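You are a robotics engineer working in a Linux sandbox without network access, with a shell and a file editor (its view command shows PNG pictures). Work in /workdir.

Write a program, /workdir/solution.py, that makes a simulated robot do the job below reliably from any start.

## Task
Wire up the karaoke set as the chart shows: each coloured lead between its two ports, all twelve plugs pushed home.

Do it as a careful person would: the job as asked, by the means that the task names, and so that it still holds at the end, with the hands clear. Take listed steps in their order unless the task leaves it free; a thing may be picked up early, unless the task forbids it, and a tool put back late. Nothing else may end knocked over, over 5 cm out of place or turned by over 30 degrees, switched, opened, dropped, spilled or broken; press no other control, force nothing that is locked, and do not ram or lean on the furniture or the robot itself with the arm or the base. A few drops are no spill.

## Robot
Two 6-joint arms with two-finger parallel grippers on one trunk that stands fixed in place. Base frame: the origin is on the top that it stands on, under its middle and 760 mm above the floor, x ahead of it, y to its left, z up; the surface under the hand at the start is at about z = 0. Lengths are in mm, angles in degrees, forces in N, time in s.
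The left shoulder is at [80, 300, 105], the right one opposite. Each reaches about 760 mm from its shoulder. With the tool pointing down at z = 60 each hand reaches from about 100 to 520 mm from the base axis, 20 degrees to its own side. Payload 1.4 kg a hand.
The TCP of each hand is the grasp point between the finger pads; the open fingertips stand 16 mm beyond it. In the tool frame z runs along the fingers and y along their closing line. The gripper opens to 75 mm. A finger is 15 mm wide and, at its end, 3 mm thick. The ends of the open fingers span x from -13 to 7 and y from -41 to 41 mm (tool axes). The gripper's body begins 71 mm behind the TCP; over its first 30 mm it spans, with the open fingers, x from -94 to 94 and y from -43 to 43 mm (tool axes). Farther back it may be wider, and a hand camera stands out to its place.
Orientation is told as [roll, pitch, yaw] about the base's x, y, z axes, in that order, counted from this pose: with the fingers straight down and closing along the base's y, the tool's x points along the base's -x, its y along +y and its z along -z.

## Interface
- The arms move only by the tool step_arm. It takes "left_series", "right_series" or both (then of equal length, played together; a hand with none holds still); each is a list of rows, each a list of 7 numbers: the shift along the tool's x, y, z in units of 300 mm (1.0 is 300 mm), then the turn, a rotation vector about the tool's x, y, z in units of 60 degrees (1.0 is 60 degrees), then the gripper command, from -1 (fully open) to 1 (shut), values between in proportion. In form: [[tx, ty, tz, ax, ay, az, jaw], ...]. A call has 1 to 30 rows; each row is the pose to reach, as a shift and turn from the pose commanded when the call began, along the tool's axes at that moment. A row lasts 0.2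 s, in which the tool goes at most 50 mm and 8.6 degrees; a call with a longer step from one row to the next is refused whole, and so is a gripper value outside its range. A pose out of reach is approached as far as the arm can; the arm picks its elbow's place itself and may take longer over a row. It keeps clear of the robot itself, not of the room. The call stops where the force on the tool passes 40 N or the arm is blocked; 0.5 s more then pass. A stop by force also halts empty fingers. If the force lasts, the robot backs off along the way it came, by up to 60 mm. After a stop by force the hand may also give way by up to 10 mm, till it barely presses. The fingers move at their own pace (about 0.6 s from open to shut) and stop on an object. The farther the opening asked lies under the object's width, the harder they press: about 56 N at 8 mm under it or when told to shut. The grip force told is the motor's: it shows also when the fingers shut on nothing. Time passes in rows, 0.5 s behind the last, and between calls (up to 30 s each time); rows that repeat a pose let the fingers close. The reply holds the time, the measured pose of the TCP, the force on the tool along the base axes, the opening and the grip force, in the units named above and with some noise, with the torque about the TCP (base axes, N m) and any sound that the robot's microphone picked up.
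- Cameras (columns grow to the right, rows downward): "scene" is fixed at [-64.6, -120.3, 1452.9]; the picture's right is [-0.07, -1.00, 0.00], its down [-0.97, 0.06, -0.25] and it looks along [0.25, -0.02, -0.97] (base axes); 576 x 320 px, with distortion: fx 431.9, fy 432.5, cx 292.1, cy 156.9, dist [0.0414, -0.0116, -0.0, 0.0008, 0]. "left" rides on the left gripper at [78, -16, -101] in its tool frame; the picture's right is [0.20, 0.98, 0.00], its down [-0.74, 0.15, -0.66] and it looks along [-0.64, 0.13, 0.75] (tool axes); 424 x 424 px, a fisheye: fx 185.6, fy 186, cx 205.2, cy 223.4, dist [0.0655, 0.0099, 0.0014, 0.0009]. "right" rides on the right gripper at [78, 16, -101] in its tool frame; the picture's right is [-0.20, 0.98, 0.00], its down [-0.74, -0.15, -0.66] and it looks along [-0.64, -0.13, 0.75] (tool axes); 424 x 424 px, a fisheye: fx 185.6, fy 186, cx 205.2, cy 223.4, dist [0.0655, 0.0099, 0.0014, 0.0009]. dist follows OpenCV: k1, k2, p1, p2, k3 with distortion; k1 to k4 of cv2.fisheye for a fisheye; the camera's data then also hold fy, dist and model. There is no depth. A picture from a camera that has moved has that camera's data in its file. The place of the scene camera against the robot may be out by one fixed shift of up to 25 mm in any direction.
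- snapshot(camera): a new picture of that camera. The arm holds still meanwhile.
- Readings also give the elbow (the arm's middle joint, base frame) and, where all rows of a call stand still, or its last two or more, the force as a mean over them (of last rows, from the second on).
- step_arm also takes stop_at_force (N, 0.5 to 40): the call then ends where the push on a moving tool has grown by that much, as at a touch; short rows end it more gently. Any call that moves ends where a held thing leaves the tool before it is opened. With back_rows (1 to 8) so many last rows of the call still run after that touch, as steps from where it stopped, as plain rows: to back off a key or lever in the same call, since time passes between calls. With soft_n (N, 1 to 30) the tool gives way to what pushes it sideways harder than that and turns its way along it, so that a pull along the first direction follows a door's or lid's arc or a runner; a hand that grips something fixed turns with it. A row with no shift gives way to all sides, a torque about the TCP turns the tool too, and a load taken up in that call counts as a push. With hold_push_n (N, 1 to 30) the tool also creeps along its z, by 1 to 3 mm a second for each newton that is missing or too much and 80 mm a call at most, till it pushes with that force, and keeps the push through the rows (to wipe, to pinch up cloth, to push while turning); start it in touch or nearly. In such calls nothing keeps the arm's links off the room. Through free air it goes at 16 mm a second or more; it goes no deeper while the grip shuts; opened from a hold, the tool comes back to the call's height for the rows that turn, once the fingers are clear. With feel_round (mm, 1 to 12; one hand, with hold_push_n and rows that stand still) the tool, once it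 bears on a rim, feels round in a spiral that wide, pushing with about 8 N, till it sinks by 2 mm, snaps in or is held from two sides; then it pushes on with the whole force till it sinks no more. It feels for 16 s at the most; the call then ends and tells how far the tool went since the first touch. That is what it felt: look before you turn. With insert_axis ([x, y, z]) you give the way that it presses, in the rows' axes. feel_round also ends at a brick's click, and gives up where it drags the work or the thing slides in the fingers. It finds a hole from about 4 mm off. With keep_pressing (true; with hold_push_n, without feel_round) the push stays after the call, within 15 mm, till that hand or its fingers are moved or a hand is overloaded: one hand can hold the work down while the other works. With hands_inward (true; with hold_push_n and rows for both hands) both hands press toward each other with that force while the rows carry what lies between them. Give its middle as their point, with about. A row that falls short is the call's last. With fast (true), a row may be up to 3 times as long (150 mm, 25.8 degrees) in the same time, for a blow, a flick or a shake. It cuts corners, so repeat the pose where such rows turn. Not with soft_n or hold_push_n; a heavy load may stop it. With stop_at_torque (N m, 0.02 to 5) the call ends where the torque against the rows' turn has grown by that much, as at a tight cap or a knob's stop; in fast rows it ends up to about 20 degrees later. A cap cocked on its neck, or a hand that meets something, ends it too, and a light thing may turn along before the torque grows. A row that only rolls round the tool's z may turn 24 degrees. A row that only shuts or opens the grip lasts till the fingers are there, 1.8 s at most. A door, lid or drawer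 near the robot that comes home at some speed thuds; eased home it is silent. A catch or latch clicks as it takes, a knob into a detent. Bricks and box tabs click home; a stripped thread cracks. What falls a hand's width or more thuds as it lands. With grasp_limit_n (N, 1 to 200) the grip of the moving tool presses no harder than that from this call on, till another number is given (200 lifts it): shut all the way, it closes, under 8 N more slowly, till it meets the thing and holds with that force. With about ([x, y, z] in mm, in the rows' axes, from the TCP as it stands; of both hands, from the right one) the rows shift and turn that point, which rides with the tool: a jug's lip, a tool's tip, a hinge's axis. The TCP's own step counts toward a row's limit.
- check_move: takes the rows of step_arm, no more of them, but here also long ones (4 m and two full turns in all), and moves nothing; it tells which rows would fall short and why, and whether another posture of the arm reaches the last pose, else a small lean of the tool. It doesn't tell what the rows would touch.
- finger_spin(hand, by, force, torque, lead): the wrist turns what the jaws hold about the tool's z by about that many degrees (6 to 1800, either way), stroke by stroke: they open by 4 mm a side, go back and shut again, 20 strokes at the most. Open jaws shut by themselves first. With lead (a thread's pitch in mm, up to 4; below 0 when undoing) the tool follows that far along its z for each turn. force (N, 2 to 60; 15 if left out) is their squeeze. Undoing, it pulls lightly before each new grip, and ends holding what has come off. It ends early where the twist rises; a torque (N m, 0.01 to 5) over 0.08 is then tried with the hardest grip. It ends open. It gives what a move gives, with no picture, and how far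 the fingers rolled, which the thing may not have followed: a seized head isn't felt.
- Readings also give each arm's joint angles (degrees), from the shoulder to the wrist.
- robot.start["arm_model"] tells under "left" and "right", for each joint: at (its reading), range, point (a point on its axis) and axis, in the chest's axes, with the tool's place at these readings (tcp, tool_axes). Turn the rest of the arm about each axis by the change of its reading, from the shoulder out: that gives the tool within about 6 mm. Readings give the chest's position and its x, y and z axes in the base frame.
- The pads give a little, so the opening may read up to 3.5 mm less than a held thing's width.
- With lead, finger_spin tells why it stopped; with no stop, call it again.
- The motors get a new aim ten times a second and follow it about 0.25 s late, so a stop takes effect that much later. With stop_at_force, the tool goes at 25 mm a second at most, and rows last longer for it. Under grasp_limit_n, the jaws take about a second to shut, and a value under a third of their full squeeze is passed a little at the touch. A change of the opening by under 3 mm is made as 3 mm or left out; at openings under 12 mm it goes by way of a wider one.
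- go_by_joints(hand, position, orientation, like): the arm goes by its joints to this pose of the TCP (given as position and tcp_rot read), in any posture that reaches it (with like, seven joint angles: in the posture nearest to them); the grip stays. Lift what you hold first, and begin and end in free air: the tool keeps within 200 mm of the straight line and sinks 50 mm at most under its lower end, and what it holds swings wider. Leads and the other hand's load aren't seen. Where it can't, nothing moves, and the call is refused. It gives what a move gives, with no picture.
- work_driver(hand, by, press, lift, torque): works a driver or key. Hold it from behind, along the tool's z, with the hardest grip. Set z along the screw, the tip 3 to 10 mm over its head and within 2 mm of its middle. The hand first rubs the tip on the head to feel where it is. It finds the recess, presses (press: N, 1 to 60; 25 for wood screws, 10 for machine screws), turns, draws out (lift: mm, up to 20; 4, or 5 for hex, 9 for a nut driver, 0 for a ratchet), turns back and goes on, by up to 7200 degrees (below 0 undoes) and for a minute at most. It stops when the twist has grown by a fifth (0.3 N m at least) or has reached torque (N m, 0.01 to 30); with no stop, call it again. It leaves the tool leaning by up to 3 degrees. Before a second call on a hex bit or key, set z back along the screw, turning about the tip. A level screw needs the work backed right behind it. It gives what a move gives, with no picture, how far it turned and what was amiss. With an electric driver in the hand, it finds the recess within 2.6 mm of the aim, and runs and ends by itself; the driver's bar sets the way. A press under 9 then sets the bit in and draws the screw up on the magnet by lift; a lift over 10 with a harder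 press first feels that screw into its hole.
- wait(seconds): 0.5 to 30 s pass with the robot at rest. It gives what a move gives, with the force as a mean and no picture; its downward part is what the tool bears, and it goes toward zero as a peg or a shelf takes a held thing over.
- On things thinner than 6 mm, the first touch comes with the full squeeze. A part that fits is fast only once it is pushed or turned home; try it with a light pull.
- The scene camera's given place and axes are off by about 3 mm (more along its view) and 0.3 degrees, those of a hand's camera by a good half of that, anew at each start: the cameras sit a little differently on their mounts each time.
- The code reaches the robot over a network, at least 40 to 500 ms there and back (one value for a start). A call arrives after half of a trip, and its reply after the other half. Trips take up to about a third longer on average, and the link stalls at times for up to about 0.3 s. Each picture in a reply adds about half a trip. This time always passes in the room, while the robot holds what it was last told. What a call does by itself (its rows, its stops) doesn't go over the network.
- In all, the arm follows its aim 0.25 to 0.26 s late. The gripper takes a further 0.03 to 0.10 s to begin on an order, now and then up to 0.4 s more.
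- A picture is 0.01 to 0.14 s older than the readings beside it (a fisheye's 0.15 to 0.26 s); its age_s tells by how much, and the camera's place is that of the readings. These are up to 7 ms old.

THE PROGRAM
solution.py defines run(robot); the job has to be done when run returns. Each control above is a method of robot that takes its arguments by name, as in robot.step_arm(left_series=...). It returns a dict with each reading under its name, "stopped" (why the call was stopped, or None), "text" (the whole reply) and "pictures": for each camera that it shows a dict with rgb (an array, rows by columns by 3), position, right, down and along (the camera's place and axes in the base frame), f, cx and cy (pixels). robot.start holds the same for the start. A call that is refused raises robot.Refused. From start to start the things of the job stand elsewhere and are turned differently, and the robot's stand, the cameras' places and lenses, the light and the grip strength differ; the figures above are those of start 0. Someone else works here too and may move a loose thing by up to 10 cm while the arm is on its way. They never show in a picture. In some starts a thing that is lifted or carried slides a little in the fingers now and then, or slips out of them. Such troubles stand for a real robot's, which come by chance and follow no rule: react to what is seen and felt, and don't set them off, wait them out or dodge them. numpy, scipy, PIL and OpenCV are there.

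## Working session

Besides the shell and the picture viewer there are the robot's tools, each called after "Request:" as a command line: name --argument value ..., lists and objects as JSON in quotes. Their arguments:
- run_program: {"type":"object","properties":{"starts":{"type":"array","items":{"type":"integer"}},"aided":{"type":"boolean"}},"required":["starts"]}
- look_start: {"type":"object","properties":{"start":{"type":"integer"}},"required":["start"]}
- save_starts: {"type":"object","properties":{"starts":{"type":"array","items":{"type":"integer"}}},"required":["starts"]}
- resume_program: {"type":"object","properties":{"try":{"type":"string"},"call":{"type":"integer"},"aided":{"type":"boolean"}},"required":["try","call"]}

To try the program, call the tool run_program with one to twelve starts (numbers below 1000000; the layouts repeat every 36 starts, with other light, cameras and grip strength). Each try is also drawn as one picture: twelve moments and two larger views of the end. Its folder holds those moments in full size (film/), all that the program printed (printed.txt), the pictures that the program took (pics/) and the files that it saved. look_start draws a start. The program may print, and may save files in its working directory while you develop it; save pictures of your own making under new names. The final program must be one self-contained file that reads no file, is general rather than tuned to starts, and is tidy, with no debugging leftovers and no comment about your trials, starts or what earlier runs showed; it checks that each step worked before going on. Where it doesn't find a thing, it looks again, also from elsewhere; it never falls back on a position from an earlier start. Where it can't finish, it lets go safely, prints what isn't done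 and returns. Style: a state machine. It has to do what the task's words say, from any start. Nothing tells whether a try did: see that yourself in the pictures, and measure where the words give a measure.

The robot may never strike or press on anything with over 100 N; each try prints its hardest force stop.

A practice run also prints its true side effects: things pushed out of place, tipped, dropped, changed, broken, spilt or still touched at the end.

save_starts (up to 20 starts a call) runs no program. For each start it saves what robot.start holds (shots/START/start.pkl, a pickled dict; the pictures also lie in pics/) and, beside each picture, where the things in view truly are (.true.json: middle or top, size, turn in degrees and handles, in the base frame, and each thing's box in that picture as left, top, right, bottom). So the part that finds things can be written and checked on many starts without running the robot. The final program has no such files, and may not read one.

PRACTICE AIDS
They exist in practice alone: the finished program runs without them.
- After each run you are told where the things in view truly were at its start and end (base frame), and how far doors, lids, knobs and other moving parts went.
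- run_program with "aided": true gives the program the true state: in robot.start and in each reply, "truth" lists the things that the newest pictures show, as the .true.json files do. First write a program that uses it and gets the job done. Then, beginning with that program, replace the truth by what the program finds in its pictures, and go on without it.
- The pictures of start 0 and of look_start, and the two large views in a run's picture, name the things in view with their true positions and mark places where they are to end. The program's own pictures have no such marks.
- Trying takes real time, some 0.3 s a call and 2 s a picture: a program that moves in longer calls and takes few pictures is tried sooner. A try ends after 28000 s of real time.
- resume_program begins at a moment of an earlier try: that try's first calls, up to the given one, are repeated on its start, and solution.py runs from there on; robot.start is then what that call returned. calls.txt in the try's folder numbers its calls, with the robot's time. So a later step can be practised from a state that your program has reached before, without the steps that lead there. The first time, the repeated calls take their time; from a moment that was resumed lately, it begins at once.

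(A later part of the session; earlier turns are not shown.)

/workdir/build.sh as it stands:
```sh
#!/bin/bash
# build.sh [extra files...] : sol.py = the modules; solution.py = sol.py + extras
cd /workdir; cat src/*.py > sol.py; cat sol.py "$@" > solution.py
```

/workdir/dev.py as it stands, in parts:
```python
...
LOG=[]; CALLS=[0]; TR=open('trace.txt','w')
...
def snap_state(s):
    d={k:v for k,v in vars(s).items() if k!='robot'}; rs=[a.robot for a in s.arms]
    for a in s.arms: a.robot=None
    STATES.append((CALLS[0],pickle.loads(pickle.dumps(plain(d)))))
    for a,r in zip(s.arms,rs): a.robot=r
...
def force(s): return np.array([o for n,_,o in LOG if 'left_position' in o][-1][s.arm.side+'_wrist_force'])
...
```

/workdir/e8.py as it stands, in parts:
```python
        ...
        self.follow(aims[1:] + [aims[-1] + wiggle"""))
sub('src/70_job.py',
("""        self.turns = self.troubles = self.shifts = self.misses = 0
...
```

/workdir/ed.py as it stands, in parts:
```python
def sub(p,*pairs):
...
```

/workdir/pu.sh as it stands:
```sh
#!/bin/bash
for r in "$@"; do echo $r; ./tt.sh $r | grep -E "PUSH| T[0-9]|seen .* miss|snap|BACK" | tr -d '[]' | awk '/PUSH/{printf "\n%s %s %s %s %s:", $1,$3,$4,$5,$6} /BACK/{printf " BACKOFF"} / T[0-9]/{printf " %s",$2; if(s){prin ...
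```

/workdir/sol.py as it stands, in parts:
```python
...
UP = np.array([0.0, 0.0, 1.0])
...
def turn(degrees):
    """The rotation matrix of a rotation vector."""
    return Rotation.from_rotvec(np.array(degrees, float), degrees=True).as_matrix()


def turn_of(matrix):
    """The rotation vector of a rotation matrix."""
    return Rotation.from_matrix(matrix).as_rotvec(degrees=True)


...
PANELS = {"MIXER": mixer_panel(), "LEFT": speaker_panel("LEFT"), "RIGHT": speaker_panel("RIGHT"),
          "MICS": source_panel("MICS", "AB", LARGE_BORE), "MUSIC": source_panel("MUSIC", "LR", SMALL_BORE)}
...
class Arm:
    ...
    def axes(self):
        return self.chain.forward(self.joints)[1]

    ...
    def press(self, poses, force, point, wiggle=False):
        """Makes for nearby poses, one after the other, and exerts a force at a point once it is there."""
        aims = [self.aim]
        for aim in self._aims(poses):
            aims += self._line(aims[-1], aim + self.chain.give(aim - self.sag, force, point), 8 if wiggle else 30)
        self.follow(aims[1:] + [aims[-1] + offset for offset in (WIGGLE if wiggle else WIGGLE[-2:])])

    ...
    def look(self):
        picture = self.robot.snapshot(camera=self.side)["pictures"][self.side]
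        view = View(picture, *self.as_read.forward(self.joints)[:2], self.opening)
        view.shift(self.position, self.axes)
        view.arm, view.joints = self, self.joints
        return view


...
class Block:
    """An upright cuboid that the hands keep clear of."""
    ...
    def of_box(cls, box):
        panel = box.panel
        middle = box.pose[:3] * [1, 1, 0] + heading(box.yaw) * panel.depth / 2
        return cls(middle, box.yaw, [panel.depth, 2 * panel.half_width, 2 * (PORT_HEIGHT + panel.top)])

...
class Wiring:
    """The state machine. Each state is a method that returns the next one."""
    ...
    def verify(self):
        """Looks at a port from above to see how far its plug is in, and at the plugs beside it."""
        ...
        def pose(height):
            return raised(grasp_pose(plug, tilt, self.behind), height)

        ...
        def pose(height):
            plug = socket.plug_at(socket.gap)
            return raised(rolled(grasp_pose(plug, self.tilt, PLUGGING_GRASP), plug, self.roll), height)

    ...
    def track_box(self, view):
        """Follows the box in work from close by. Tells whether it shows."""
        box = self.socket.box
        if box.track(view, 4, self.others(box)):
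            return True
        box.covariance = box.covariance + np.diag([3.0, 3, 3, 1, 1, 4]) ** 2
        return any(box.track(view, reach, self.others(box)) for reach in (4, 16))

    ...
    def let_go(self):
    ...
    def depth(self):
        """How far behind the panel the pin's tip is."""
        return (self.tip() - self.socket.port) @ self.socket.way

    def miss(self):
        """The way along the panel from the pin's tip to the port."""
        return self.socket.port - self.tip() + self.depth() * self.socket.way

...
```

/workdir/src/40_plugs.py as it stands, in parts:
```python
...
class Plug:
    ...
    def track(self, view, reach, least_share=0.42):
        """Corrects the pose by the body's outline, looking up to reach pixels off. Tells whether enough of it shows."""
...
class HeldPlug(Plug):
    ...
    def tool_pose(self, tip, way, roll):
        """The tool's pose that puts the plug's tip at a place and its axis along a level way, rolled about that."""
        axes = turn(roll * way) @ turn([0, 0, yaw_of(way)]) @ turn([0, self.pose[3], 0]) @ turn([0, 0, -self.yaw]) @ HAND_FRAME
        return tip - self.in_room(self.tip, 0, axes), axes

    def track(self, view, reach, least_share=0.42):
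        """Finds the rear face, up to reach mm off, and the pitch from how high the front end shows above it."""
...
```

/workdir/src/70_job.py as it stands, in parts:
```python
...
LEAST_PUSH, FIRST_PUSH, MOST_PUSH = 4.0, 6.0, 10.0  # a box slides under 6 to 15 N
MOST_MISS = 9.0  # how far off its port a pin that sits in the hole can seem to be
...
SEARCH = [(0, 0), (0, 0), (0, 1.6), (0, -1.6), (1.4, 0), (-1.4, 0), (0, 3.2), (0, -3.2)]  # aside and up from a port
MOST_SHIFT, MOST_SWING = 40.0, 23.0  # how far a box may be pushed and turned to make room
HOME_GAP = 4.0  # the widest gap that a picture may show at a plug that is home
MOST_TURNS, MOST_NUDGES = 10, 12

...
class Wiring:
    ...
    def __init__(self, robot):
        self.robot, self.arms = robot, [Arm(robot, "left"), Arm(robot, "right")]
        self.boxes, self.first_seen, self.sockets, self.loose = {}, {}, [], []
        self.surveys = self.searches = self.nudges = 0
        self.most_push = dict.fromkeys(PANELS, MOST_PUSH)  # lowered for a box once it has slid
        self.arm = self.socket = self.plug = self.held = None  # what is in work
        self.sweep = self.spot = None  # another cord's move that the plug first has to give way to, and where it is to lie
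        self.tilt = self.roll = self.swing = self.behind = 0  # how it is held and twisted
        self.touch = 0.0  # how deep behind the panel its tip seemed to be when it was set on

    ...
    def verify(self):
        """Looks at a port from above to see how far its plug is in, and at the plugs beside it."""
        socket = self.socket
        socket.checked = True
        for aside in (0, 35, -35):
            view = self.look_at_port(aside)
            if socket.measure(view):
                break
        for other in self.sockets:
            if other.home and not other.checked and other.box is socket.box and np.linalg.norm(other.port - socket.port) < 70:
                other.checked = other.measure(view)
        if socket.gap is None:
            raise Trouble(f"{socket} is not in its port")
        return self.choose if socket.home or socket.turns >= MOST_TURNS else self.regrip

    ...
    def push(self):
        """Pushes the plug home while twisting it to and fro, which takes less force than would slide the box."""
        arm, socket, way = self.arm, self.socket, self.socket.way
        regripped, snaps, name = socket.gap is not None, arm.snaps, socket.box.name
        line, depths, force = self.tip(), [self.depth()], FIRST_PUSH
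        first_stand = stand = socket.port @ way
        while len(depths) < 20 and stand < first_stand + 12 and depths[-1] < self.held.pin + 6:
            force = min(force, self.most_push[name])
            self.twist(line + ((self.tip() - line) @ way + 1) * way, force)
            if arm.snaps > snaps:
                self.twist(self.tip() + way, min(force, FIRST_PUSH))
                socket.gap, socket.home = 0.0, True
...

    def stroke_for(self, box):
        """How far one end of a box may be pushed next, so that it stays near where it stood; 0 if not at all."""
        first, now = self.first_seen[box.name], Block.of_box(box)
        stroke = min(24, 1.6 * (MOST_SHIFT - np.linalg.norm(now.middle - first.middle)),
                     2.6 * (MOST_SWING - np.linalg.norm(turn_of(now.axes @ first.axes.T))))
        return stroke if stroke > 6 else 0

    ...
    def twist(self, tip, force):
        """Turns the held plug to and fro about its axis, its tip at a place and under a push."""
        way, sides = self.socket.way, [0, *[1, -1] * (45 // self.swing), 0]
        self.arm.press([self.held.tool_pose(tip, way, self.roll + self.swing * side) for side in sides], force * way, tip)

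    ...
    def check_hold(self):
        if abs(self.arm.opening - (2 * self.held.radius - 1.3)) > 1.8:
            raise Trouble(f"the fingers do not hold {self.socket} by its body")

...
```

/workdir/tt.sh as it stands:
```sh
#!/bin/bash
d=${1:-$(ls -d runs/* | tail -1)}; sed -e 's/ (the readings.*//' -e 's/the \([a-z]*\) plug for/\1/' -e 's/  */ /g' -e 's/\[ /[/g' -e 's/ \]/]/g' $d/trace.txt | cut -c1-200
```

View /workdir/v/a.png

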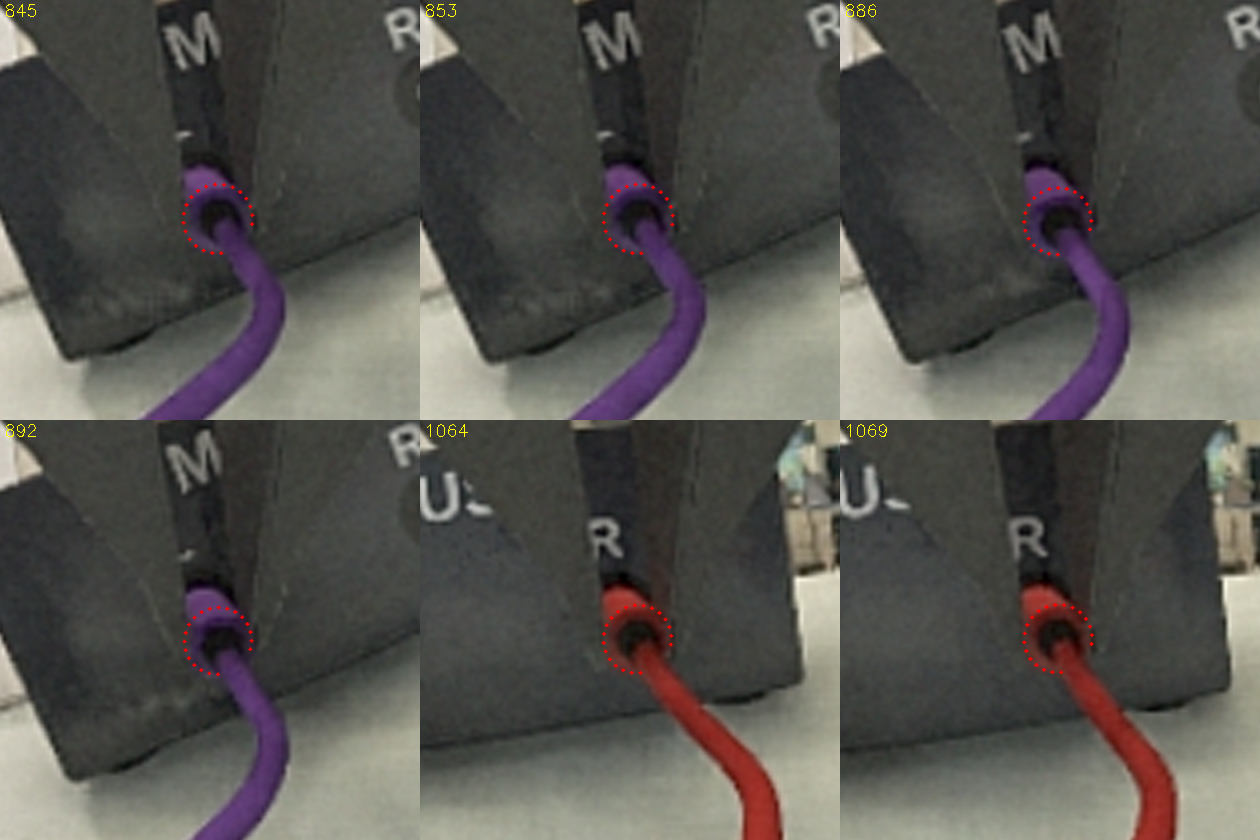

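```bash
cd /workdir && sed -n '/^class HeldPlug/,$p' src/40_plugs.py && cat > x2.py <<'E'

RESUME=('/workdir/runs/041_start66/states.pkl',884)
def truth(s):
    t=[o for n,_,o in LOG if 'truth' in o and o['truth']][-1]['truth']
    if isinstance(t,dict): t=t.get(s.arm.side,t)
    return t
def xpush(s):
    arm,way=s.arm,s.socket.way; line=s.tip(); sn=arm.snaps
    def rnd(f,g=0,dyaw=0,dp=0,side=0,sw=None,tag=''):
        way=s.socket.way
        tip=line+((s.tip()-line)@way+1)*way
        w=turn([0,0,dyaw])@turn(dp*s.socket.left)@way
        arm.press([s.held.tool_pose(tip,w,s.roll+(sw or s.swing)*k) for k in (0,1,-1,1,-1,1,-1,0)],f*way-g*UP+side*s.socket.left,tip)
        v=arm.look(); s.track_box(v); h=copy.copy(s.held); h.pose=h.pose.copy(); ok=h.track(v,4)
        try: t=[(x.get('middle'),x.get('turn')) for x in truth(s) if 'purple plug' in str(x.get('name')) and x['middle'][0]>450]
        except Exception as e: t=str(truth(s))[:600]
        print('f %.1f down %.1f yaw %d pitch %d side %.1f depth %.1f box'%(f,g,dyaw,dp,side,s.depth()),s.socket.box.pose[[0,1,2,5]],'miss',s.miss(),'held',h.pose[1:4],'F',force(s),t,'SNAP' if arm.snaps>sn else '')
        return arm.snaps>sn
    for a in [(6,),(6,),(7,),(7,),(6,-1.5),(6,-1.5),(6,0,3),(6,0,-3),(6,0,0,3),(6,0,0,-3),(6,0,0,0,2),(6,0,0,0,-2),(8,),(8,),(9,)]:
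        if rnd(*a): break
    s.let_go(); s.verify(); print('gap',s.socket.gap)
Wiring.push=xpush
E
./build.sh dev.py x2.py
```

```text
class HeldPlug(Plug):
    """A plug between the fingers, posed as if the tool stood at the origin with the axes HAND_FRAME.

    The camera sees its rear face and, just above that, the top of its front end."""

    def __init__(self, plug, position, axes, aside):
        swing = HAND_FRAME @ axes.T
        x, _, z = swing @ (plug.middle - position)
        pitch = math.degrees(math.asin((swing @ heading(plug.yaw))[2])) - plug.dip - DROOP
        super().__init__(plug.colour, [x, aside, z, pitch, 0])
        self.sightings = 0

    @property
    def rear(self):
        return self.middle - self.axis * BODY_LENGTH / 2

    def in_room(self, point, position, axes):
        return position + axes @ HAND_FRAME.T @ point

    def tool_pose(self, tip, way, roll):
        """The tool's pose that puts the plug's tip at a place and its axis along a level way, rolled about that."""
        axes = turn(roll * way) @ turn([0, 0, yaw_of(way)]) @ turn([0, self.pose[3], 0]) @ turn([0, 0, -self.yaw]) @ HAND_FRAME
        return tip - self.in_room(self.tip, 0, axes), axes

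    def track(self, view, reach, least_share=0.42):
        """Finds the rear face, up to reach mm off, and the pitch from how high the front end shows above it."""
        view = copy.copy(view)
        view.shift(np.zeros(3), HAND_FRAME)
        before, self.covariance, self.seen_from = self.pose, np.diag([0.0, 3, 3, 0, 0]) ** 2, None
        shifts = np.array(list(product([0], *[np.arange(-reach, reach + 0.1, 0.5)] * 2)))
        vivid, ring = self._vividness(view), self._outline(view, before)[1]
        labels = view.sample(view.colour, view.project(self.rear + np.array([0.6 * ring, 0.8 * ring])))
        if np.mean((labels > 0) & (labels != self.label)) > 0.3:
            return False
        inner, outer = (view.sample(vivid, view.project(self.rear + shifts[:, None] + ring * (1 + margin / self.radius)))
                        for margin in (-0.7, 0.7))
        self.pose = before + [*shifts[np.clip(inner - outer, 0, 0.3).sum(axis=1).argmax()], 0, 0]
        if not super().track(view, 2, least_share):
            self.pose = before
            return False
        rear = self.rear
        sight = rear + self.radius * UP - view.eye
        starts = [rear + [BODY_LENGTH, aside, self.radius] for aside in (-1.5, 0, 1.5)]
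        rise, sharpness = self.colour_end(view, starts, UP, np.arange(BODY_LENGTH * sight[2] / sight[0] + 2, 5, 0.25))
        if sharpness > 0.2:
            self.sightings += 1
            pitch = math.degrees((rise + EDGE_BIAS) / BODY_LENGTH)
            self.pose[3] += (pitch - self.pose[3]) / min(self.sightings + 2, 4)
            self.pose[:3] = rear + self.axis * BODY_LENGTH / 2
        return True

    def _drift(self, view):
        return 1e-4 * np.eye(5)

    def _outline(self, view, pose):
        return self._rim(view, pose, [(-BODY_LENGTH / 2, angle, False) for angle in np.radians(np.arange(-142.5, 150, 15))])

    def _edges(self, view, pixels, normals, radius):
        """Where along each normal the tint fades most steeply, or nan."""
        steps = np.arange(-radius - 0.5, radius + 0.6, 0.25)
        vivid = view.sample(self._vividness(view), pixels[:, None] + steps[:, None] * normals[:, None])
        shifts = np.full(len(pixels), np.nan)
        for index, fading in enumerate(-4 * np.gradient(vivid, axis=1)):
            best = int(np.argmax(fading))
            if 0 < best < len(steps) - 1 and fading[best] > 0.08:
                shifts[index] = steps[best] + 0.25 * peak_offset(*fading[best - 1:best + 2])
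        return shifts


def find_plugs(view, colours=COLOURS):
    """The plugs that lie on the table in a picture."""
    plugs = []
    for colour in colours:
        model = Plug(colour, np.zeros(5))
        mask = np.uint8((view.colour == model.label) & (view.hidden == 0))
        inset = cv2.distanceTransform(cv2.morphologyEx(mask, cv2.MORPH_CLOSE, disc(1)), cv2.DIST_L2, 5)
        rows, columns = np.nonzero(inset > 1.5)
        rays = view.ray(np.column_stack([columns, rows]))
        ranges = (model.radius - view.eye[2]) / np.minimum(rays[:, 2], -1e-3)
        thick = (ranges < 400) & ((inset[rows, columns] - 0.3) * ranges / view.focal[0] > 0.6 * model.radius)
        cores = np.zeros_like(mask)
        cores[rows[thick], columns[thick]] = 1
        count, pieces = cv2.connectedComponents(cv2.dilate(cores, disc(1)))
        for piece in range(1, count):
            chosen = thick & (pieces[rows, columns] == piece)
            middle = view.eye + np.mean(rays[chosen] * ranges[chosen, None], axis=0)
            trials = [Plug(colour, [*(middle + shift * heading(yaw)), 0, yaw])
                      for yaw in range(-80, 91, 10) for shift in (0, -4, 4, -8, 8)]
            plug = max(trials, key=lambda trial: trial.likeness(view))
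            if plug.likeness(view) < 0.5 or not plug.track(view, 4, least_share=0.68) or plug.likeness(view) < 0.65:
                continue
            if plug.sample(view, view.hidden, [-30, 0, 30], [0]).any():
                continue
            if plug.forwardness(view) < 0:
                plug.pose[3:] = -plug.pose[3], plug.yaw - math.copysign(180, plug.yaw)
            if all(np.linalg.norm(plug.middle - other.middle) > 12 for other in plugs):
                plugs.append(plug)
    return plugs
```

Request:
resume_program --try "041_start66" --call 884 --aided true

```text
start 66: the program crashed; ended at 1548 s after 11 calls; force stops 0; side effects: none; picture: runs/044_start66/film.png
truly, at the start (base frame, mm): blue lead middle [153.0, 86.0, 3.0]; blue plug middle [276.0, -124.0, 8.0], turned -85.0 degrees; blue plug middle [235.0, 314.0, 8.0], turned -85.0 degrees; yellow lead middle [202.0, 103.0, 3.0]; yellow plug middle [290.0, -75.0, 8.0], turned -90.0 degrees; yellow plug middle [290.0, 280.0, 8.0], turned -90.0 degrees; green lead middle [210.0, 109.0, 3.0]; green plug middle [288.0, -24.0, 8.0], turned -88.0 degrees; green plug middle [280.0, 246.0, 8.0], turned -88.0 degrees; purple lead middle [216.0, -405.0, 2.0]; purple plug middle [282.0, -270.0, 6.0], turned -90.0 degrees; purple plug middle [282.0, -540.0, 6.0], turned -90.0 degrees; red lead middle [158.0, -391.0, 3.0]; red plug middle [253.0, -225.0, 6.0], turned -97.0 degrees; red plug middle [232.0, -573.0, 6.0], turned -95.0 degrees; orange lead middle [165.0, -378.0, 3.0]
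truly, at the end (base frame, mm): blue lead middle [247.0, 95.0, 11.0]; blue plug middle [352.0, -50.0, 30.0], turned -90.0 degrees; blue plug middle [431.0, 236.0, 30.0], turned -91.0 degrees; yellow lead middle [222.0, 12.0, 11.0]; yellow plug middle [352.0, -90.0, 30.0], turned -90.0 degrees; yellow plug middle [346.0, 104.0, 30.0], turned -90.0 degrees; green lead middle [245.0, -45.0, 18.0]; green plug middle [352.0, -130.0, 30.0], turned -90.0 degrees; green plug middle [346.0, 44.0, 30.0], turned -91.0 degrees; purple lead middle [376.0, -260.0, 29.0]; purple plug middle [344.0, -170.0, 30.0], turned -90.0 degrees; purple plug middle [547.0, -291.0, 29.0], turned -70.0 degrees; red lead middle [233.0, -378.0, 8.0]; red plug middle [344.0, -210.0, 30.0], turned -90.0 degrees; red plug middle [307.0, -543.0, 6.0], turned -87.0 degrees; orange lead middle [194.0, -405.0, 7.0]
 0.0 yaw 0 pitch 0 side 0.0 depth 11.7 box [ 576.6 -314.2   27.9   21. ] miss [ 0.3 -0.9 -1.5] held [  2.6 -11.5  -1.3] F [-8.1 -1.2 -0.2] [{'name': 'blue lead', 'centre': [247.0, 95.0, 11.0], 'corners': [[192.0, -15.0, 4.0], [318.0, -50.0, 30.0], [397.0, 237.0, 30.0], [307.0, 245.0, 10.0]], 'top_z': 30.0}, {'name': 'blue plug', 'centre': [352.0, -50.0, 30.0], 'size': [15.0, 15.0, 72.0], 'yaw': -90.0, 'tilt': 90, 'foot_top_z': [21.0, 39.0]}, {'name': 'blue plug', 'centre': [431.0, 236.0, 30.0], 'size': [15.0, 15.0, 72.0], 'yaw': -91.0, 'tilt': 90, 'foot_top_z': [22.0, 38.0]}, {'name': 'yellow lead', 'centre': [222.0, 12.0, 11.0], 'corners': [[182.0, 86.0, 3.0], [220.0, -82.0, 12.0], [318.0, -90.0, 30.0], [312.0, 104.0, 30.0]], 't 
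f 7.0 down 0.0 yaw 0 pitch 0 side 0.0 depth 13.0 box [ 576.7 -314.2   27.7   20.9] miss [ 0.4 -1.  -1.6] held [  2.7 -12.   -1.2] F [-9.3 -0.5 -0.3] [{'name': 'blue lead', 'centre': [247.0, 95.0, 11.0], 'corners': [[192.0, -15.0, 4.0], [318.0, -50.0, 30.0], [397.0, 237.0, 30.0], [307.0, 245.0, 10.0]], 'top_z': 30.0}, {'name': 'blue plug', 'centre': [352.0, -50.0, 30.0], 'size': [15.0, 15.0, 72.0], 'yaw': -90.0, 'tilt': 90, 'foot_top_z': [21.0, 39.0]}, {'name': 'blue plug', 'centre': [431.0, 236.0, 30.0], 'size': [15.0, 15.0, 72.0], 'yaw': -91.0, 'tilt': 90, 'foot_top_z': [22.0, 38.0]}, {'name': 'yellow lead', 'centre': [222.0, 12.0, 11.0], 'corners': [[182.0, 86.0, 3.0], [220.0, -82.0, 12.0], [318.0, -90.0, 30.0], [312.0, 104.0, 30.0]], 't SNAP
Traceback (most recent call last):
  File "solution.py", line 1879, in run
    JOB[0]=job; job.run()
                ~~~~~~~^^
  File "solution.py", line 1219, in run
    state = state()
  File "solution.py", line 1904, in xpush
    s.let_go(); s.verify(); print('gap',s.socket.gap)
                ~~~~~~~~^^
  File "solution.py", line 1812, in g
    if before: before(s,*a,**k)
               ~~~~~~^^^^^^^^^^
  File "solution.py", line 1849, in f
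    snap_state(s); STATES[-1]+=(name,)
    ~~~~~~~~~~^^^
  File "solution.py", line 1823, in snap_state
    STATES.append((CALLS[0],pickle.loads(pickle.dumps(plain(d)))))
                                         ~~~~~~~~~~~~^^^^^^^^^^
_pickle.PicklingError: Can't pickle <class '<run_path>.Wiring'>: import of module '<run_path>' failed
```

```bash
cd /workdir && cut -c1-130 runs/044_start66/printed.txt | head -5; sed -i "s/d={k:v for k,v in vars(s).items() if k!='robot'}/d={k:v for k,v in vars(s).items() if k not in('robot','survey')}/" dev.py; ./pu.sh runs/038* runs/039* runs/040* runs/041* | grep -vE "purple|red" | cut -c1-250
```

```text
f 6.0 down 0.0 yaw 0 pitch 0 side 0.0 depth 10.7 box [ 575.9 -315.    27.5   20.7] miss [ 0.4 -1.1 -1.8] held [  2.4 -11.8  -1.5] 
f 6.0 down 0.0 yaw 0 pitch 0 side 0.0 depth 10.5 box [ 576.2 -314.5   27.5   20.9] miss [ 0.3 -0.9 -1.7] held [  2.5 -11.8  -1.3] 
f 7.0 down 0.0 yaw 0 pitch 0 side 0.0 depth 11.7 box [ 576.6 -314.2   27.9   21. ] miss [ 0.3 -0.9 -1.5] held [  2.6 -11.5  -1.3] 
f 7.0 down 0.0 yaw 0 pitch 0 side 0.0 depth 13.0 box [ 576.7 -314.2   27.7   20.9] miss [ 0.4 -1.  -1.6] held [  2.7 -12.   -1.2] 
Traceback (most recent call last):
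runs/038_start18

92 yellow MIXER MIC 1: T6.0=13.3(361) T6.0=20.0(361) T6.0=23.1(361) T6.0=26.1(362) T6.0=29.0(362) SNAP T6.0=31
337 orange MIXER OUT R: T6.0=11.2(361) T6.0=18.1(361) T6.0=23.3(361) SNAP T6.0=28.8
403 blue MIXER OUT L: T6.0=20.1(359) T6.0=24.7(359) T6.0=29.0(359) SNAP T6.0=31.9
445 green MIXER MIC 2: T6.0=13.6(359) T6.0=20.3(358) T6.0=24.5(358) T6.0=29.3(358) SNAP T6.0=33.2
532 green MICS B left: T6.0=18.9(426) T6.0=21.5(428) T6.0=23.7(429) T6.0=26.9(429) T6.0=30.4(429) SNAP T6.0=32.4
624 yellow MICS A left: T6.0=18.9(431) T6.0=23.3(431) T6.0=27.0(431) SNAP T6.0=30.8
668 orange RIGHT IN right: T6.0=15.3(467) T6.0=18.2(467) T6.0=20.0(467) T6.0=22.4(467) T6.0=24.9(467) T6.0=27.5(467) SNAP T6.0=29.4
752 blue LEFT IN left: T6.0=16.0(441) T6.0=20.3(441) T6.0=24.4(441) SNAP T6.0=28.5
runs/038_start29

158 yellow MIXER MIC 1: T6.0=22.0(346) T6.0=25.3(347) T6.0=28.7(348) SNAP T6.0=32.8
288 orange MIXER OUT R: T6.0=3.0(347) T6.0=3.1(347) T6.0=2.6(347) BACKOFF T0.0=-12.7(346)=-13.4(346)
308 orange MIXER OUT R: T6.0=3.3(346) T6.0=2.7(347) T6.0=2.5(347) BACKOFF T0.0=-13.1(346)=-13.5(346)
328 orange MIXER OUT R: T6.0=1.6(347) T6.0=1.9(347) T6.0=2.0(347) BACKOFF T0.0=-12.4(346)=-13.2(346)
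346 orange MIXER OUT R: T6.0=1.7(347) T6.0=1.8(347) T6.0=1.7(347) BACKOFF T0.0=-14.3(347)
412 blue MIXER OUT L: T6.0=41.9(351) T6.0=65.4(351) T6.0=90.0(352) T6.0=119.4(352) T6.0=147.8(352) T6.0=176.5(352) T6.0=209.5(352) T6.0=238.0(352) T6.0=266.6(352) T6.0=293.5(352)
1487 orange RIGHT IN right: T6.0=18.0(460) T6.0=23.1(461) SNAP T6.0=27.9
1711 green MICS B left: T6.0=18.9(441) T6.0=25.2(441) T6.0=29.5(441) T6.0=32.0(442) T6.0=34.9(443) T6.0=39.7(442) SNAP T6.0=42.2
1838 yellow MICS A left: T6.0=14.9(446) T6.0=17.0(447) T6.0=19.9(447) T6.0=21.7(447) T6.0=24.6(447) SNAP T6.0=26.7
2068 blue LEFT IN left: T6.0=15.2(434) T6.0=16.5(434) T7.5=17.6(435) T9.0=19.8(436) T9.0=22.4(436) T9.0=25.3(438) T9.0=28.7(439) T9.0=32.7(440) SNAP T9.0=34.4
2392 green MIXER MIC 2: T6.0=16.4(350) T6.0=21.2(351) T6.0=24.3(352) T6.0=29.2(351) SNAP T6.0=31
runs/039_start43

208 orange MIXER OUT R: T6.0=16.1(348) T6.0=21.0(348) T6.0=25.0(348) T6.0=28.5(348) T6.0=31.9(348) SNAP T6.0=34.2
354 blue MIXER OUT L: T6.0=14.0(347) T6.0=19.6(348) T6.0=24.2(347) T6.0=27.9(348) T6.0=31.8(347) SNAP T6.0=33.8
401 green MIXER MIC 2: T6.0=11.7(347) T6.0=17.3(347) T6.0=20.1(347) T6.0=22.0(348) T6.0=24.4(348) T6.0=26.7(348) SNAP T6.0=29
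510 yellow MIXER MIC 1: T6.0=12.3(348) T6.0=16.4(348) T6.0=19.7(348) T6.0=22.4(348) T6.0=25.3(348) T6.0=28.4(349) SNAP T6.0=30.3
557 green MICS B left: T6.0=13.7(445) T6.0=19.5(445) T6.0=22.4(445) T6.0=25.4(445) T6.0=28.6(445) SNAP T6.0=31.6
602 yellow MICS A left: T6.0=15.5(443) T6.0=20.4(443) T6.0=23.6(443) T6.0=26.1(443) T6.0=28.5(443) T6.0=30.7(444) SNAP T6.0=33.1
762 orange RIGHT IN right: T6.0=12.2(453) T6.0=15.9(453) T6.0=19.2(453) T6.0=22.0(453) T6.0=24.3(453) T6.0=26.8(454) SNAP T6.0=29.1
811 blue LEFT IN left: T6.0=13.2(446) T6.0=17.4(446) T6.0=19.7(446) T6.0=21.2(445) T6.0=23.1(445) T6.0=25.3(446) T6.0=27.9(445) SNAP T6.0=30.4
runs/039_start65

133 yellow MIXER MIC 1: T6.0=17.0(354) T6.0=22.1(354) T6.0=27.6(354) SNAP T6.0=30.2
174 blue MIXER OUT L: T6.0=18.6(353) T6.0=23.9(353) T6.0=28.9(354) SNAP T6.0=33.4
215 green MIXER MIC 2: T6.0=11.7(352) T6.0=17.9(352) T6.0=22.5(352) T6.0=26.0(352) T6.0=29.1(353) SNAP T6.0=32.5
370 orange MIXER OUT R: T6.0=11.9(351) T6.0=17.1(352) T6.0=21.8(352) T6.0=25.0(352) T6.0=28.4(352) SNAP T6.0=31.8
577 green MICS B left: T6.0=17.5(420) T6.0=21.8(421) T6.0=24.9(421) T6.0=27.8(421) SNAP T6.0=31.1
647 yellow MICS A left: T6.0=12.8(418) T6.0=17.9(418) T6.0=20.0(419) T6.0=20.5(419) T7.0=21.5(421) T6.0=24.4(421) SNAP T6.0=27.5
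696 orange RIGHT IN right: T6.0=17.0(466) T6.0=21.3(467) T6.0=26.0(467) SNAP T6.0=29.8
770 blue LEFT IN left: T6.0=13.4(442) T6.0=18.9(442) T6.0=24.4(442) SNAP T6.0=26.2
runs/040_start37

85 yellow MIXER MIC 1: T6.0=14.4(356) T6.0=21.0(356) T6.0=23.0(356) T6.0=26.7(356) T6.0=30.8(356) SNAP T6.0=33.2 T6.0
155 blue MIXER OUT L: T6.0=17.0(355) T6.0=22.9(355) T6.0=24.7(356) T6.0=28.4(356) T6.0=31.8(356) SNAP T6.0=34.4 T6.0
201 green MIXER MIC 2: T6.0=3.5(356) T6.0=3.8(356) T6.0=3.7(356) BACKOFF T0.0=-12.6(355)=-12.6(355)
219 green MIXER MIC 2: T6.0=3.6(356) T6.0=3.8(356) T6.0=3.9(356) BACKOFF T0.0=-13.0(355)=-13.0(355)
239 green MIXER MIC 2: T6.0=3.8(356) T6.0=3.7(356) T6.0=3.7(356) BACKOFF T0.0=-12.2(355)=-12.1(355)
257 green MIXER MIC 2: T6.0=3.8(356) T6.0=3.9(356) T6.0=3.7(356) BACKOFF T0.0=-12.6(355)
413 orange MIXER OUT R: T6.0=10.9(356) T6.0=17.0(357) T6.0=21.1(357) T6.0=24.3(357) T6.0=26.7(357) SNAP T6.0=29.8 T6.0
501 green MICS B left: T6.0=15.3(406) T6.0=20.2(406) T6.0=21.4(407) T7.0=23.2(407) T7.0=25.8(408) T7.0=28.9(408) SNAP T7.0=31.8 T6.0
593 yellow MICS A left: T6.0=14.8(405) T6.0=18.7(406) T6.0=21.9(406) T6.0=23.7(406) T6.0=25.1(407) T6.0=26.6(407) T6.0=28.7(407) T6.0=30.7(407) T6.0=32.7(407) SNAP T6.0=34.6 T6.0
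649 blue LEFT IN left: T6.0=8.6(443) T6.0=14.4(443) T6.0=20.9(443) SNAP T6.0=27.5 T6.0
693 orange RIGHT IN right: T6.0=15.3(451) T6.0=18.8(452) T6.0=21.5(452) T6.0=24.7(451) T6.0=29.0(451) SNAP T6.0=31.9 T6.0
739 green MIXER MIC 2: T6.0=15.2(356) T7.0=15.5(356) T8.0=15.4(356) T9.0=15.9(356) T10.0=15.9(357)
787 green MIXER MIC 2: T6.0=14.1(356) T6.0=20.7(356) T6.0=24.7(356) T6.0=29.0(355) SNAP T6.0=32.8 T6.0
runs/040_start39

125 yellow MIXER MIC 1: T6.0=14.9(358) T6.0=21.6(358) T6.0=23.3(359) T6.0=24.3(359) T7.0=28.2(359) SNAP T7.0=32.2 T6.0
171 blue MIXER OUT L: T6.0=18.7(357) T6.0=23.4(357) T6.0=26.6(358) T6.0=29.7(358) SNAP T6.0=32.7 T6.0
215 green MIXER MIC 2: T6.0=14.7(358) T6.0=21.4(358) T6.0=24.4(358) T6.0=26.1(358) T6.0=28.5(359) T6.0=31.3(358) T6.0=33.7(358) SNAP T6.0=35.2 T6.0
490 green MICS B left: T6.0=20.0(408) T6.0=24.0(408) T6.0=26.6(409) T6.0=29.5(409) SNAP T6.0=32.2 T6.0
579 yellow MICS A left: T6.0=17.2(407) T6.0=21.1(408) T6.0=24.4(408) T6.0=27.9(408) SNAP T6.0=31 T6.0
625 orange RIGHT IN right: T6.0=14.7(445) T6.0=19.1(445) T6.0=21.3(446) T6.0=25.0(446) SNAP T6.0=29.4 T6.0
835 blue LEFT IN left: T6.0=18.6(439) T6.0=22.4(440) T6.0=27.7(441) SNAP T6.0=29.2 T6.0
1026 orange MIXER OUT R: T6.0=15.8(359) T7.0=17.8(360) T6.0=19.5(360) T6.0=22.3(360) T6.0=24.7(359) T6.0=27.1(359) T6.0=29.7(358) T6.0=31.9(358) SNAP T6.0=33 T6.0
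runs/040_start58

175 orange MIXER OUT R: T6.0=10.2(366) T6.0=15.1(366) T6.0=20.0(366) T6.0=22.8(366) T6.0=25.9(366) T6.0=28.6(366) SNAP T6.0=31.6 T6.0
289 yellow MIXER MIC 1: T6.0=15.6(365) T6.0=19.8(365) T6.0=22.1(366) T6.0=25.3(366) T6.0=28.7(366) SNAP T6.0=31.4 T6.0
359 blue MIXER OUT L: T6.0=20.3(364) T6.0=25.3(364) T6.0=30.5(365) SNAP T6.0=33.7 T6.0
401 green MIXER MIC 2: T6.0=13.6(364) T6.0=20.8(364) T6.0=24.6(365) T6.0=28.5(365) T6.0=32.2(365) SNAP T6.0=34.3 T6.0
736 green MICS B left: T6.0=17.9(419) T6.0=22.4(420) T6.0=27.1(420) SNAP T6.0=30.2 T6.0
817 yellow MICS A left: T6.0=14.8(421) T6.0=19.1(421) T6.0=22.5(421) T6.0=26.4(421) SNAP T6.0=28.3 T6.0
886 blue LEFT IN left: T6.0=15.0(445) T6.0=18.6(446) T6.0=21.4(446) T6.0=25.8(446) SNAP T6.0=29.3 T6.0
956 orange RIGHT IN right: T6.0=18.2(480) T6.0=21.7(480) T6.0=23.9(481) T6.0=26.4(481) T6.0=29.0(481) SNAP T6.0=31.7 T6.0
runs/040_start79

273 orange MIXER OUT R: T6.0=15.0(345) T6.0=22.2(345) T6.0=28.1(345) SNAP T6.0=34.2 T6.0
462 green MIXER MIC 2: T6.0=13.4(344) T6.0=19.1(344) T6.0=22.1(345) T6.0=25.5(345) T6.0=28.1(345) SNAP T6.0=31.4 T6.0
510 blue MIXER OUT L: T6.0=18.4(343) T6.0=22.6(344) T6.0=24.5(344) T6.0=26.1(344) T6.0=28.1(344) T6.0=30.0(344) T6.0=32.2(344) SNAP T6.0=34.1 T6.0
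560 yellow MIXER MIC 1: T6.0=15.4(344) T6.0=20.4(344) T6.0=23.0(344) T6.0=25.7(344) T6.0=28.1(344) T6.0=30.3(344) SNAP T6.0=32.6 T6.0
654 green MICS B left: T6.0=14.1(442) T6.0=20.5(441) T6.0=22.2(441) T6.0=25.2(441) T6.0=27.7(442) SNAP T6.0=30.5 T6.0
740 yellow MICS A left: T6.0=13.9(441) T6.0=19.0(442) T6.0=20.5(442) T6.0=22.6(442) T6.0=25.1(442) T6.0=27.8(442) SNAP T6.0=30.2 T6.0
788 blue LEFT IN left: T6.0=18.0(444) T6.0=20.1(444) T6.0=20.4(444) T7.0=23.6(445) T7.0=27.4(445) SNAP T7.0=30.1 T6.0
873 orange RIGHT IN right: T6.0=15.6(448) T6.0=18.5(448) T6.0=19.7(448) T7.0=22.2(448) T7.0=24.7(448) SNAP T7.0=27.8 T6.0
runs/041_start52

167 orange MIXER OUT R: T6.0=17.6(359) T6.0=22.3(359) T6.0=26.7(359) SNAP T6.0=31.8 T6.0
360 blue MIXER OUT L: T6.0=12.6(359) T6.0=18.2(359) T6.0=21.6(360) T6.0=23.6(360) T6.0=26.3(360) T6.0=28.2(360) SNAP T6.0=31 T6.0
408 green MIXER MIC 2: T6.0=15.0(360) T6.0=20.9(360) T6.0=24.3(360) T6.0=27.3(360) T6.0=30.9(360) SNAP T6.0=32.7 T6.0
456 yellow MIXER MIC 1: T6.0=12.3(361) T6.0=19.3(361) T6.0=23.8(361) T6.0=28.6(361) SNAP T6.0=31.3 T6.0
527 green MICS B left: T6.0=13.0(374) T6.0=18.9(374) T6.0=22.3(374) T6.0=25.1(374) T6.0=27.9(375) SNAP T6.0=30.2 T6.0
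615 yellow MICS A left: T6.0=15.6(373) T6.0=20.8(373) T6.0=24.6(372) T6.0=26.8(373) SNAP T6.0=29.9 T6.0
756 orange RIGHT IN right: T6.0=10.1(459) T6.0=11.7(459) T6.0=14.4(459) T6.0=17.9(459) T6.0=21.6(459) T6.0=25.1(459) SNAP T6.0=29.7 T6.0
808 blue LEFT IN left: T6.0=17.2(441) T6.0=19.9(441) T6.0=22.5(442) T6.0=25.6(442) T6.0=28.3(441) SNAP T6.0=30.1 T6.0
runs/041_start62

168 orange MIXER OUT R: T6.0=9.4(360) T6.0=15.3(360) T6.0=21.1(359) T6.0=25.0(359) T6.0=29.4(359) SNAP T6.0=33 T6.0
345 blue MIXER OUT L: T6.0=22.3(356) T6.0=25.9(356) T6.0=29.0(356) T6.0=32.2(357) SNAP T6.0=35.1 T6.0
389 yellow MIXER MIC 1: T6.0=15.9(358) T6.0=21.3(358) T6.0=26.0(358) SNAP T6.0=31.4 T6.0
431 green MIXER MIC 2: T6.0=13.5(357) T6.0=20.6(357) T6.0=22.9(357) T6.0=25.7(358) T6.0=29.2(358) SNAP T6.0=33 T6.0
527 green MICS B left: T6.0=19.3(438) T6.0=23.1(439) T6.0=26.6(439) T6.0=30.0(439) SNAP T6.0=33.3 T6.0
640 yellow MICS A left: T6.0=11.7(439) T6.0=16.2(441) T6.0=18.7(441) T5.0=21.2(441) T5.0=24.0(441) SNAP T5.0=26.9 T5.0
691 orange RIGHT IN right: T6.0=13.4(454) T6.0=15.2(454) T6.0=17.6(454) T6.0=20.4(454) T6.0=23.2(454) T6.0=25.9(455) SNAP T6.0=29.5 T6.0
799 blue LEFT IN left: T6.0=8.8(440) T6.0=10.9(440) T6.0=13.2(439) T6.0=15.8(439) T6.0=19.3(439) T6.0=22.1(438) T6.0=24.9(438) T6.0=28.5(438) SNAP T6.0=30.5 T6.0
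runs/041_start66

105 yellow MIXER MIC 1: T6.0=15.1(362) T6.0=20.4(362) T6.0=24.1(362) T6.0=27.6(362) SNAP T6.0=31 T6.0
149 blue MIXER OUT L: T6.0=19.1(361) T6.0=25.3(361) SNAP T6.0=31.6 T6.0
262 green MIXER MIC 2: T6.0=15.9(361) T6.0=22.6(361) T6.0=26.9(361) SNAP T6.0=31.7 T6.0
331 orange MIXER OUT R: T6.0=12.8(362) T6.0=19.5(362) T6.0=23.3(362) T6.0=27.0(362) T6.0=31.1(362) SNAP T6.0=33.6 T6.0
442 green MICS B left: T6.0=20.2(349) T6.0=24.5(351) T6.0=28.0(352) T6.0=31.5(353) SNAP T6.0=35.9 T6.0
513 yellow MICS A left: T6.0=15.2(352) T6.0=19.5(353) T6.0=22.3(354) T6.0=24.1(354) T6.0=25.5(355) T5.0=26.9(355) T5.0=28.7(355) SNAP T5.0=30.3 T5.0
754 blue LEFT IN left: T6.0=16.2(442) T6.0=21.7(441) T6.0=26.6(441) SNAP T6.0=30.1 T6.0
1109 orange RIGHT IN right: T6.0=18.3(446) T6.0=21.8(446) T6.0=25.0(446) T6.0=27.6(446) SNAP T6.0=30.4 T6.0
runs/041_start94

195 orange MIXER OUT R: T6.0=13.2(360) T6.0=18.7(360) T6.0=21.6(360) T6.0=24.4(360) T6.0=26.6(360) T6.0=29.0(361) SNAP T6.0=31.6 T6.0
335 blue MIXER OUT L: T6.0=17.4(357) T6.0=23.3(358) T6.0=27.1(358) T6.0=31.3(358) SNAP T6.0=34.6 T6.0
379 yellow MIXER MIC 1: T6.0=14.5(359) T6.0=20.4(360) T6.0=21.9(360) T6.0=24.2(360) T6.0=27.2(360) T6.0=30.1(360) SNAP T6.0=31.8 T6.0
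427 green MIXER MIC 2: T6.0=14.6(359) T6.0=21.1(359) T6.0=24.3(359) T6.0=27.7(359) T6.0=30.3(360) SNAP T6.0=33.4 T6.0
585 green MICS B left: T6.0=18.3(416) T6.0=21.6(417) T6.0=24.9(417) T6.0=29.0(417) SNAP T6.0=31 T6.0
629 yellow MICS A left: T6.0=13.6(418) T6.0=18.0(419) T6.0=20.4(419) T6.0=22.4(420) T6.0=24.8(420) SNAP T6.0=27.4 T6.0
677 orange RIGHT IN right: T6.0=16.5(473) T6.0=20.6(473) T6.0=24.1(473) T6.0=29.2(472) SNAP T6.0=32.4 T6.0
778 blue LEFT IN left: T6.0=16.4(444) T6.0=21.4(445) T6.0=26.7(444) SNAP T6.0=29.5 T6.0
```

```bash
cd /workdir && cp -r src old/src_v7 && python - <<'E'
from ed import sub
sub('src/70_job.py',
("        self.most_push = dict.fromkeys(PANELS, MOST_PUSH)  # lowered for a box once it has slid\n",""),
("MOST_SHIFT, MOST_SWING = 40.0, 23.0  # how far a box may be pushed and turned to make room\n",
 "MOST_SHIFT, MOST_SWING = 40.0, 23.0  # how far a box may be pushed and turned to make room\nMOST_SLIDE = 44.0  # how far from its place it may get while plugs are pushed in\n"),
(("        regripped, snaps, name = socket.gap","        if socket.gap is None:\n            return self.back_off\n        self.let_go()"),
'''        regripped, snaps, force = socket.gap is not None, arm.snaps, FIRST_PUSH
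        line, depths, stands = self.tip(), [self.depth()], [socket.port @ way]
        leeway = np.clip(MOST_SLIDE - self.strayed(socket.box)[0], 4, 12)
        while len(depths) < 20 and depths[-1] < self.held.pin + 6:
            self.twist(line + ((self.tip() - line) @ way + 1) * way, force)
            if arm.snaps > snaps:
                self.twist(self.tip() + way, min(force, FIRST_PUSH))
                socket.gap, socket.home = 0.0, True
                break
            self.check_hold()
            self.track_box(arm.look())
            depths.append(self.depth())
            stands.append(socket.port @ way)
            if np.linalg.norm(self.miss()) > MOST_MISS:
                return self.back_off
            if socket.gap is None and depths[-1] < self.touch + 5:
                if len(depths) > 3:
                    break
                continue
            socket.gap = max(self.held.pin - depths[-1], 0)
            stuck = len(depths) > 4 and depths[-1] < depths[-4] + 1
            if stands[-1] > stands[0] + leeway or (stuck and force == MOST_PUSH):
                socket.home = stuck and regripped and socket.gap < 1
                break
            stalls, slides = depths[-1] < depths[-2] + 1.2, stands[-1] > stands[-2] + 1.5
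            force = np.clip(force + stalls - slides, LEAST_PUSH, MOST_PUSH)
'''),
(("    def stroke_for(self, box):","        return stroke if"),
'''    def strayed(self, box):
        """How far a box has been shifted and turned since it was first seen."""
        first, now = self.first_seen[box.name], Block.of_box(box)
        return np.linalg.norm(now.middle - first.middle), np.linalg.norm(turn_of(now.axes @ first.axes.T))

    def stroke_for(self, box):
        """How far one end of a box may be pushed next, so that it stays near where it stood; 0 if not at all."""
        shift, swing = self.strayed(box)
        stroke = min(24, 1.6 * (MOST_SHIFT - shift), 2.6 * (MOST_SWING - swing))
'''))
E
cat ed.py; sed -n '/def push/,/def back_off/p;/def strayed/,/def stances_at/p' src/70_job.py; ./build.sh dev.py; python chk.py
```

```text
def sub(p,*pairs):
    s=open(p).read()
    for a,b in pairs:
        if isinstance(a,tuple):
            assert s.count(a[0])==1,(p,a[0],s.count(a[0]))
            i=s.index(a[0]); k=s.index(a[1],i+1); s=s[:i]+b+s[k:]
        else:
            assert s.count(a)==1,(p,a,s.count(a)); s=s.replace(a,b)
    open(p,'w').write(s)
    def push(self):
        """Pushes the plug home while twisting it to and fro, which takes less force than would slide the box."""
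        arm, socket, way = self.arm, self.socket, self.socket.way
        regripped, snaps, force = socket.gap is not None, arm.snaps, FIRST_PUSH
        line, depths, stands = self.tip(), [self.depth()], [socket.port @ way]
        leeway = np.clip(MOST_SLIDE - self.strayed(socket.box)[0], 4, 12)
        while len(depths) < 20 and depths[-1] < self.held.pin + 6:
            self.twist(line + ((self.tip() - line) @ way + 1) * way, force)
            if arm.snaps > snaps:
                self.twist(self.tip() + way, min(force, FIRST_PUSH))
                socket.gap, socket.home = 0.0, True
                break
            self.check_hold()
            self.track_box(arm.look())
            depths.append(self.depth())
            stands.append(socket.port @ way)
            if np.linalg.norm(self.miss()) > MOST_MISS:
                return self.back_off
            if socket.gap is None and depths[-1] < self.touch + 5:
                if len(depths) > 3:
                    break
                continue
            socket.gap = max(self.held.pin - depths[-1], 0)
            stuck = len(depths) > 4 and depths[-1] < depths[-4] + 1
            if stands[-1] > stands[0] + leeway or (stuck and force == MOST_PUSH):
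                socket.home = stuck and regripped and socket.gap < 1
                break
            stalls, slides = depths[-1] < depths[-2] + 1.2, stands[-1] > stands[-2] + 1.5
            force = np.clip(force + stalls - slides, LEAST_PUSH, MOST_PUSH)
        if socket.gap is None:
            return self.back_off
        self.let_go()
        return self.verify

    def back_off(self):
    def strayed(self, box):
        """How far a box has been shifted and turned since it was first seen."""
        first, now = self.first_seen[box.name], Block.of_box(box)
        return np.linalg.norm(now.middle - first.middle), np.linalg.norm(turn_of(now.axes @ first.axes.T))

    def stroke_for(self, box):
        """How far one end of a box may be pushed next, so that it stays near where it stood; 0 if not at all."""
        shift, swing = self.strayed(box)
        stroke = min(24, 1.6 * (MOST_SHIFT - shift), 2.6 * (MOST_SWING - swing))
        return stroke if stroke > 6 else 0

    def stances_at(self, socket, fits=FITS):
undefined set()
unused set()
attrs set()
unused defs {'__str__'}
```

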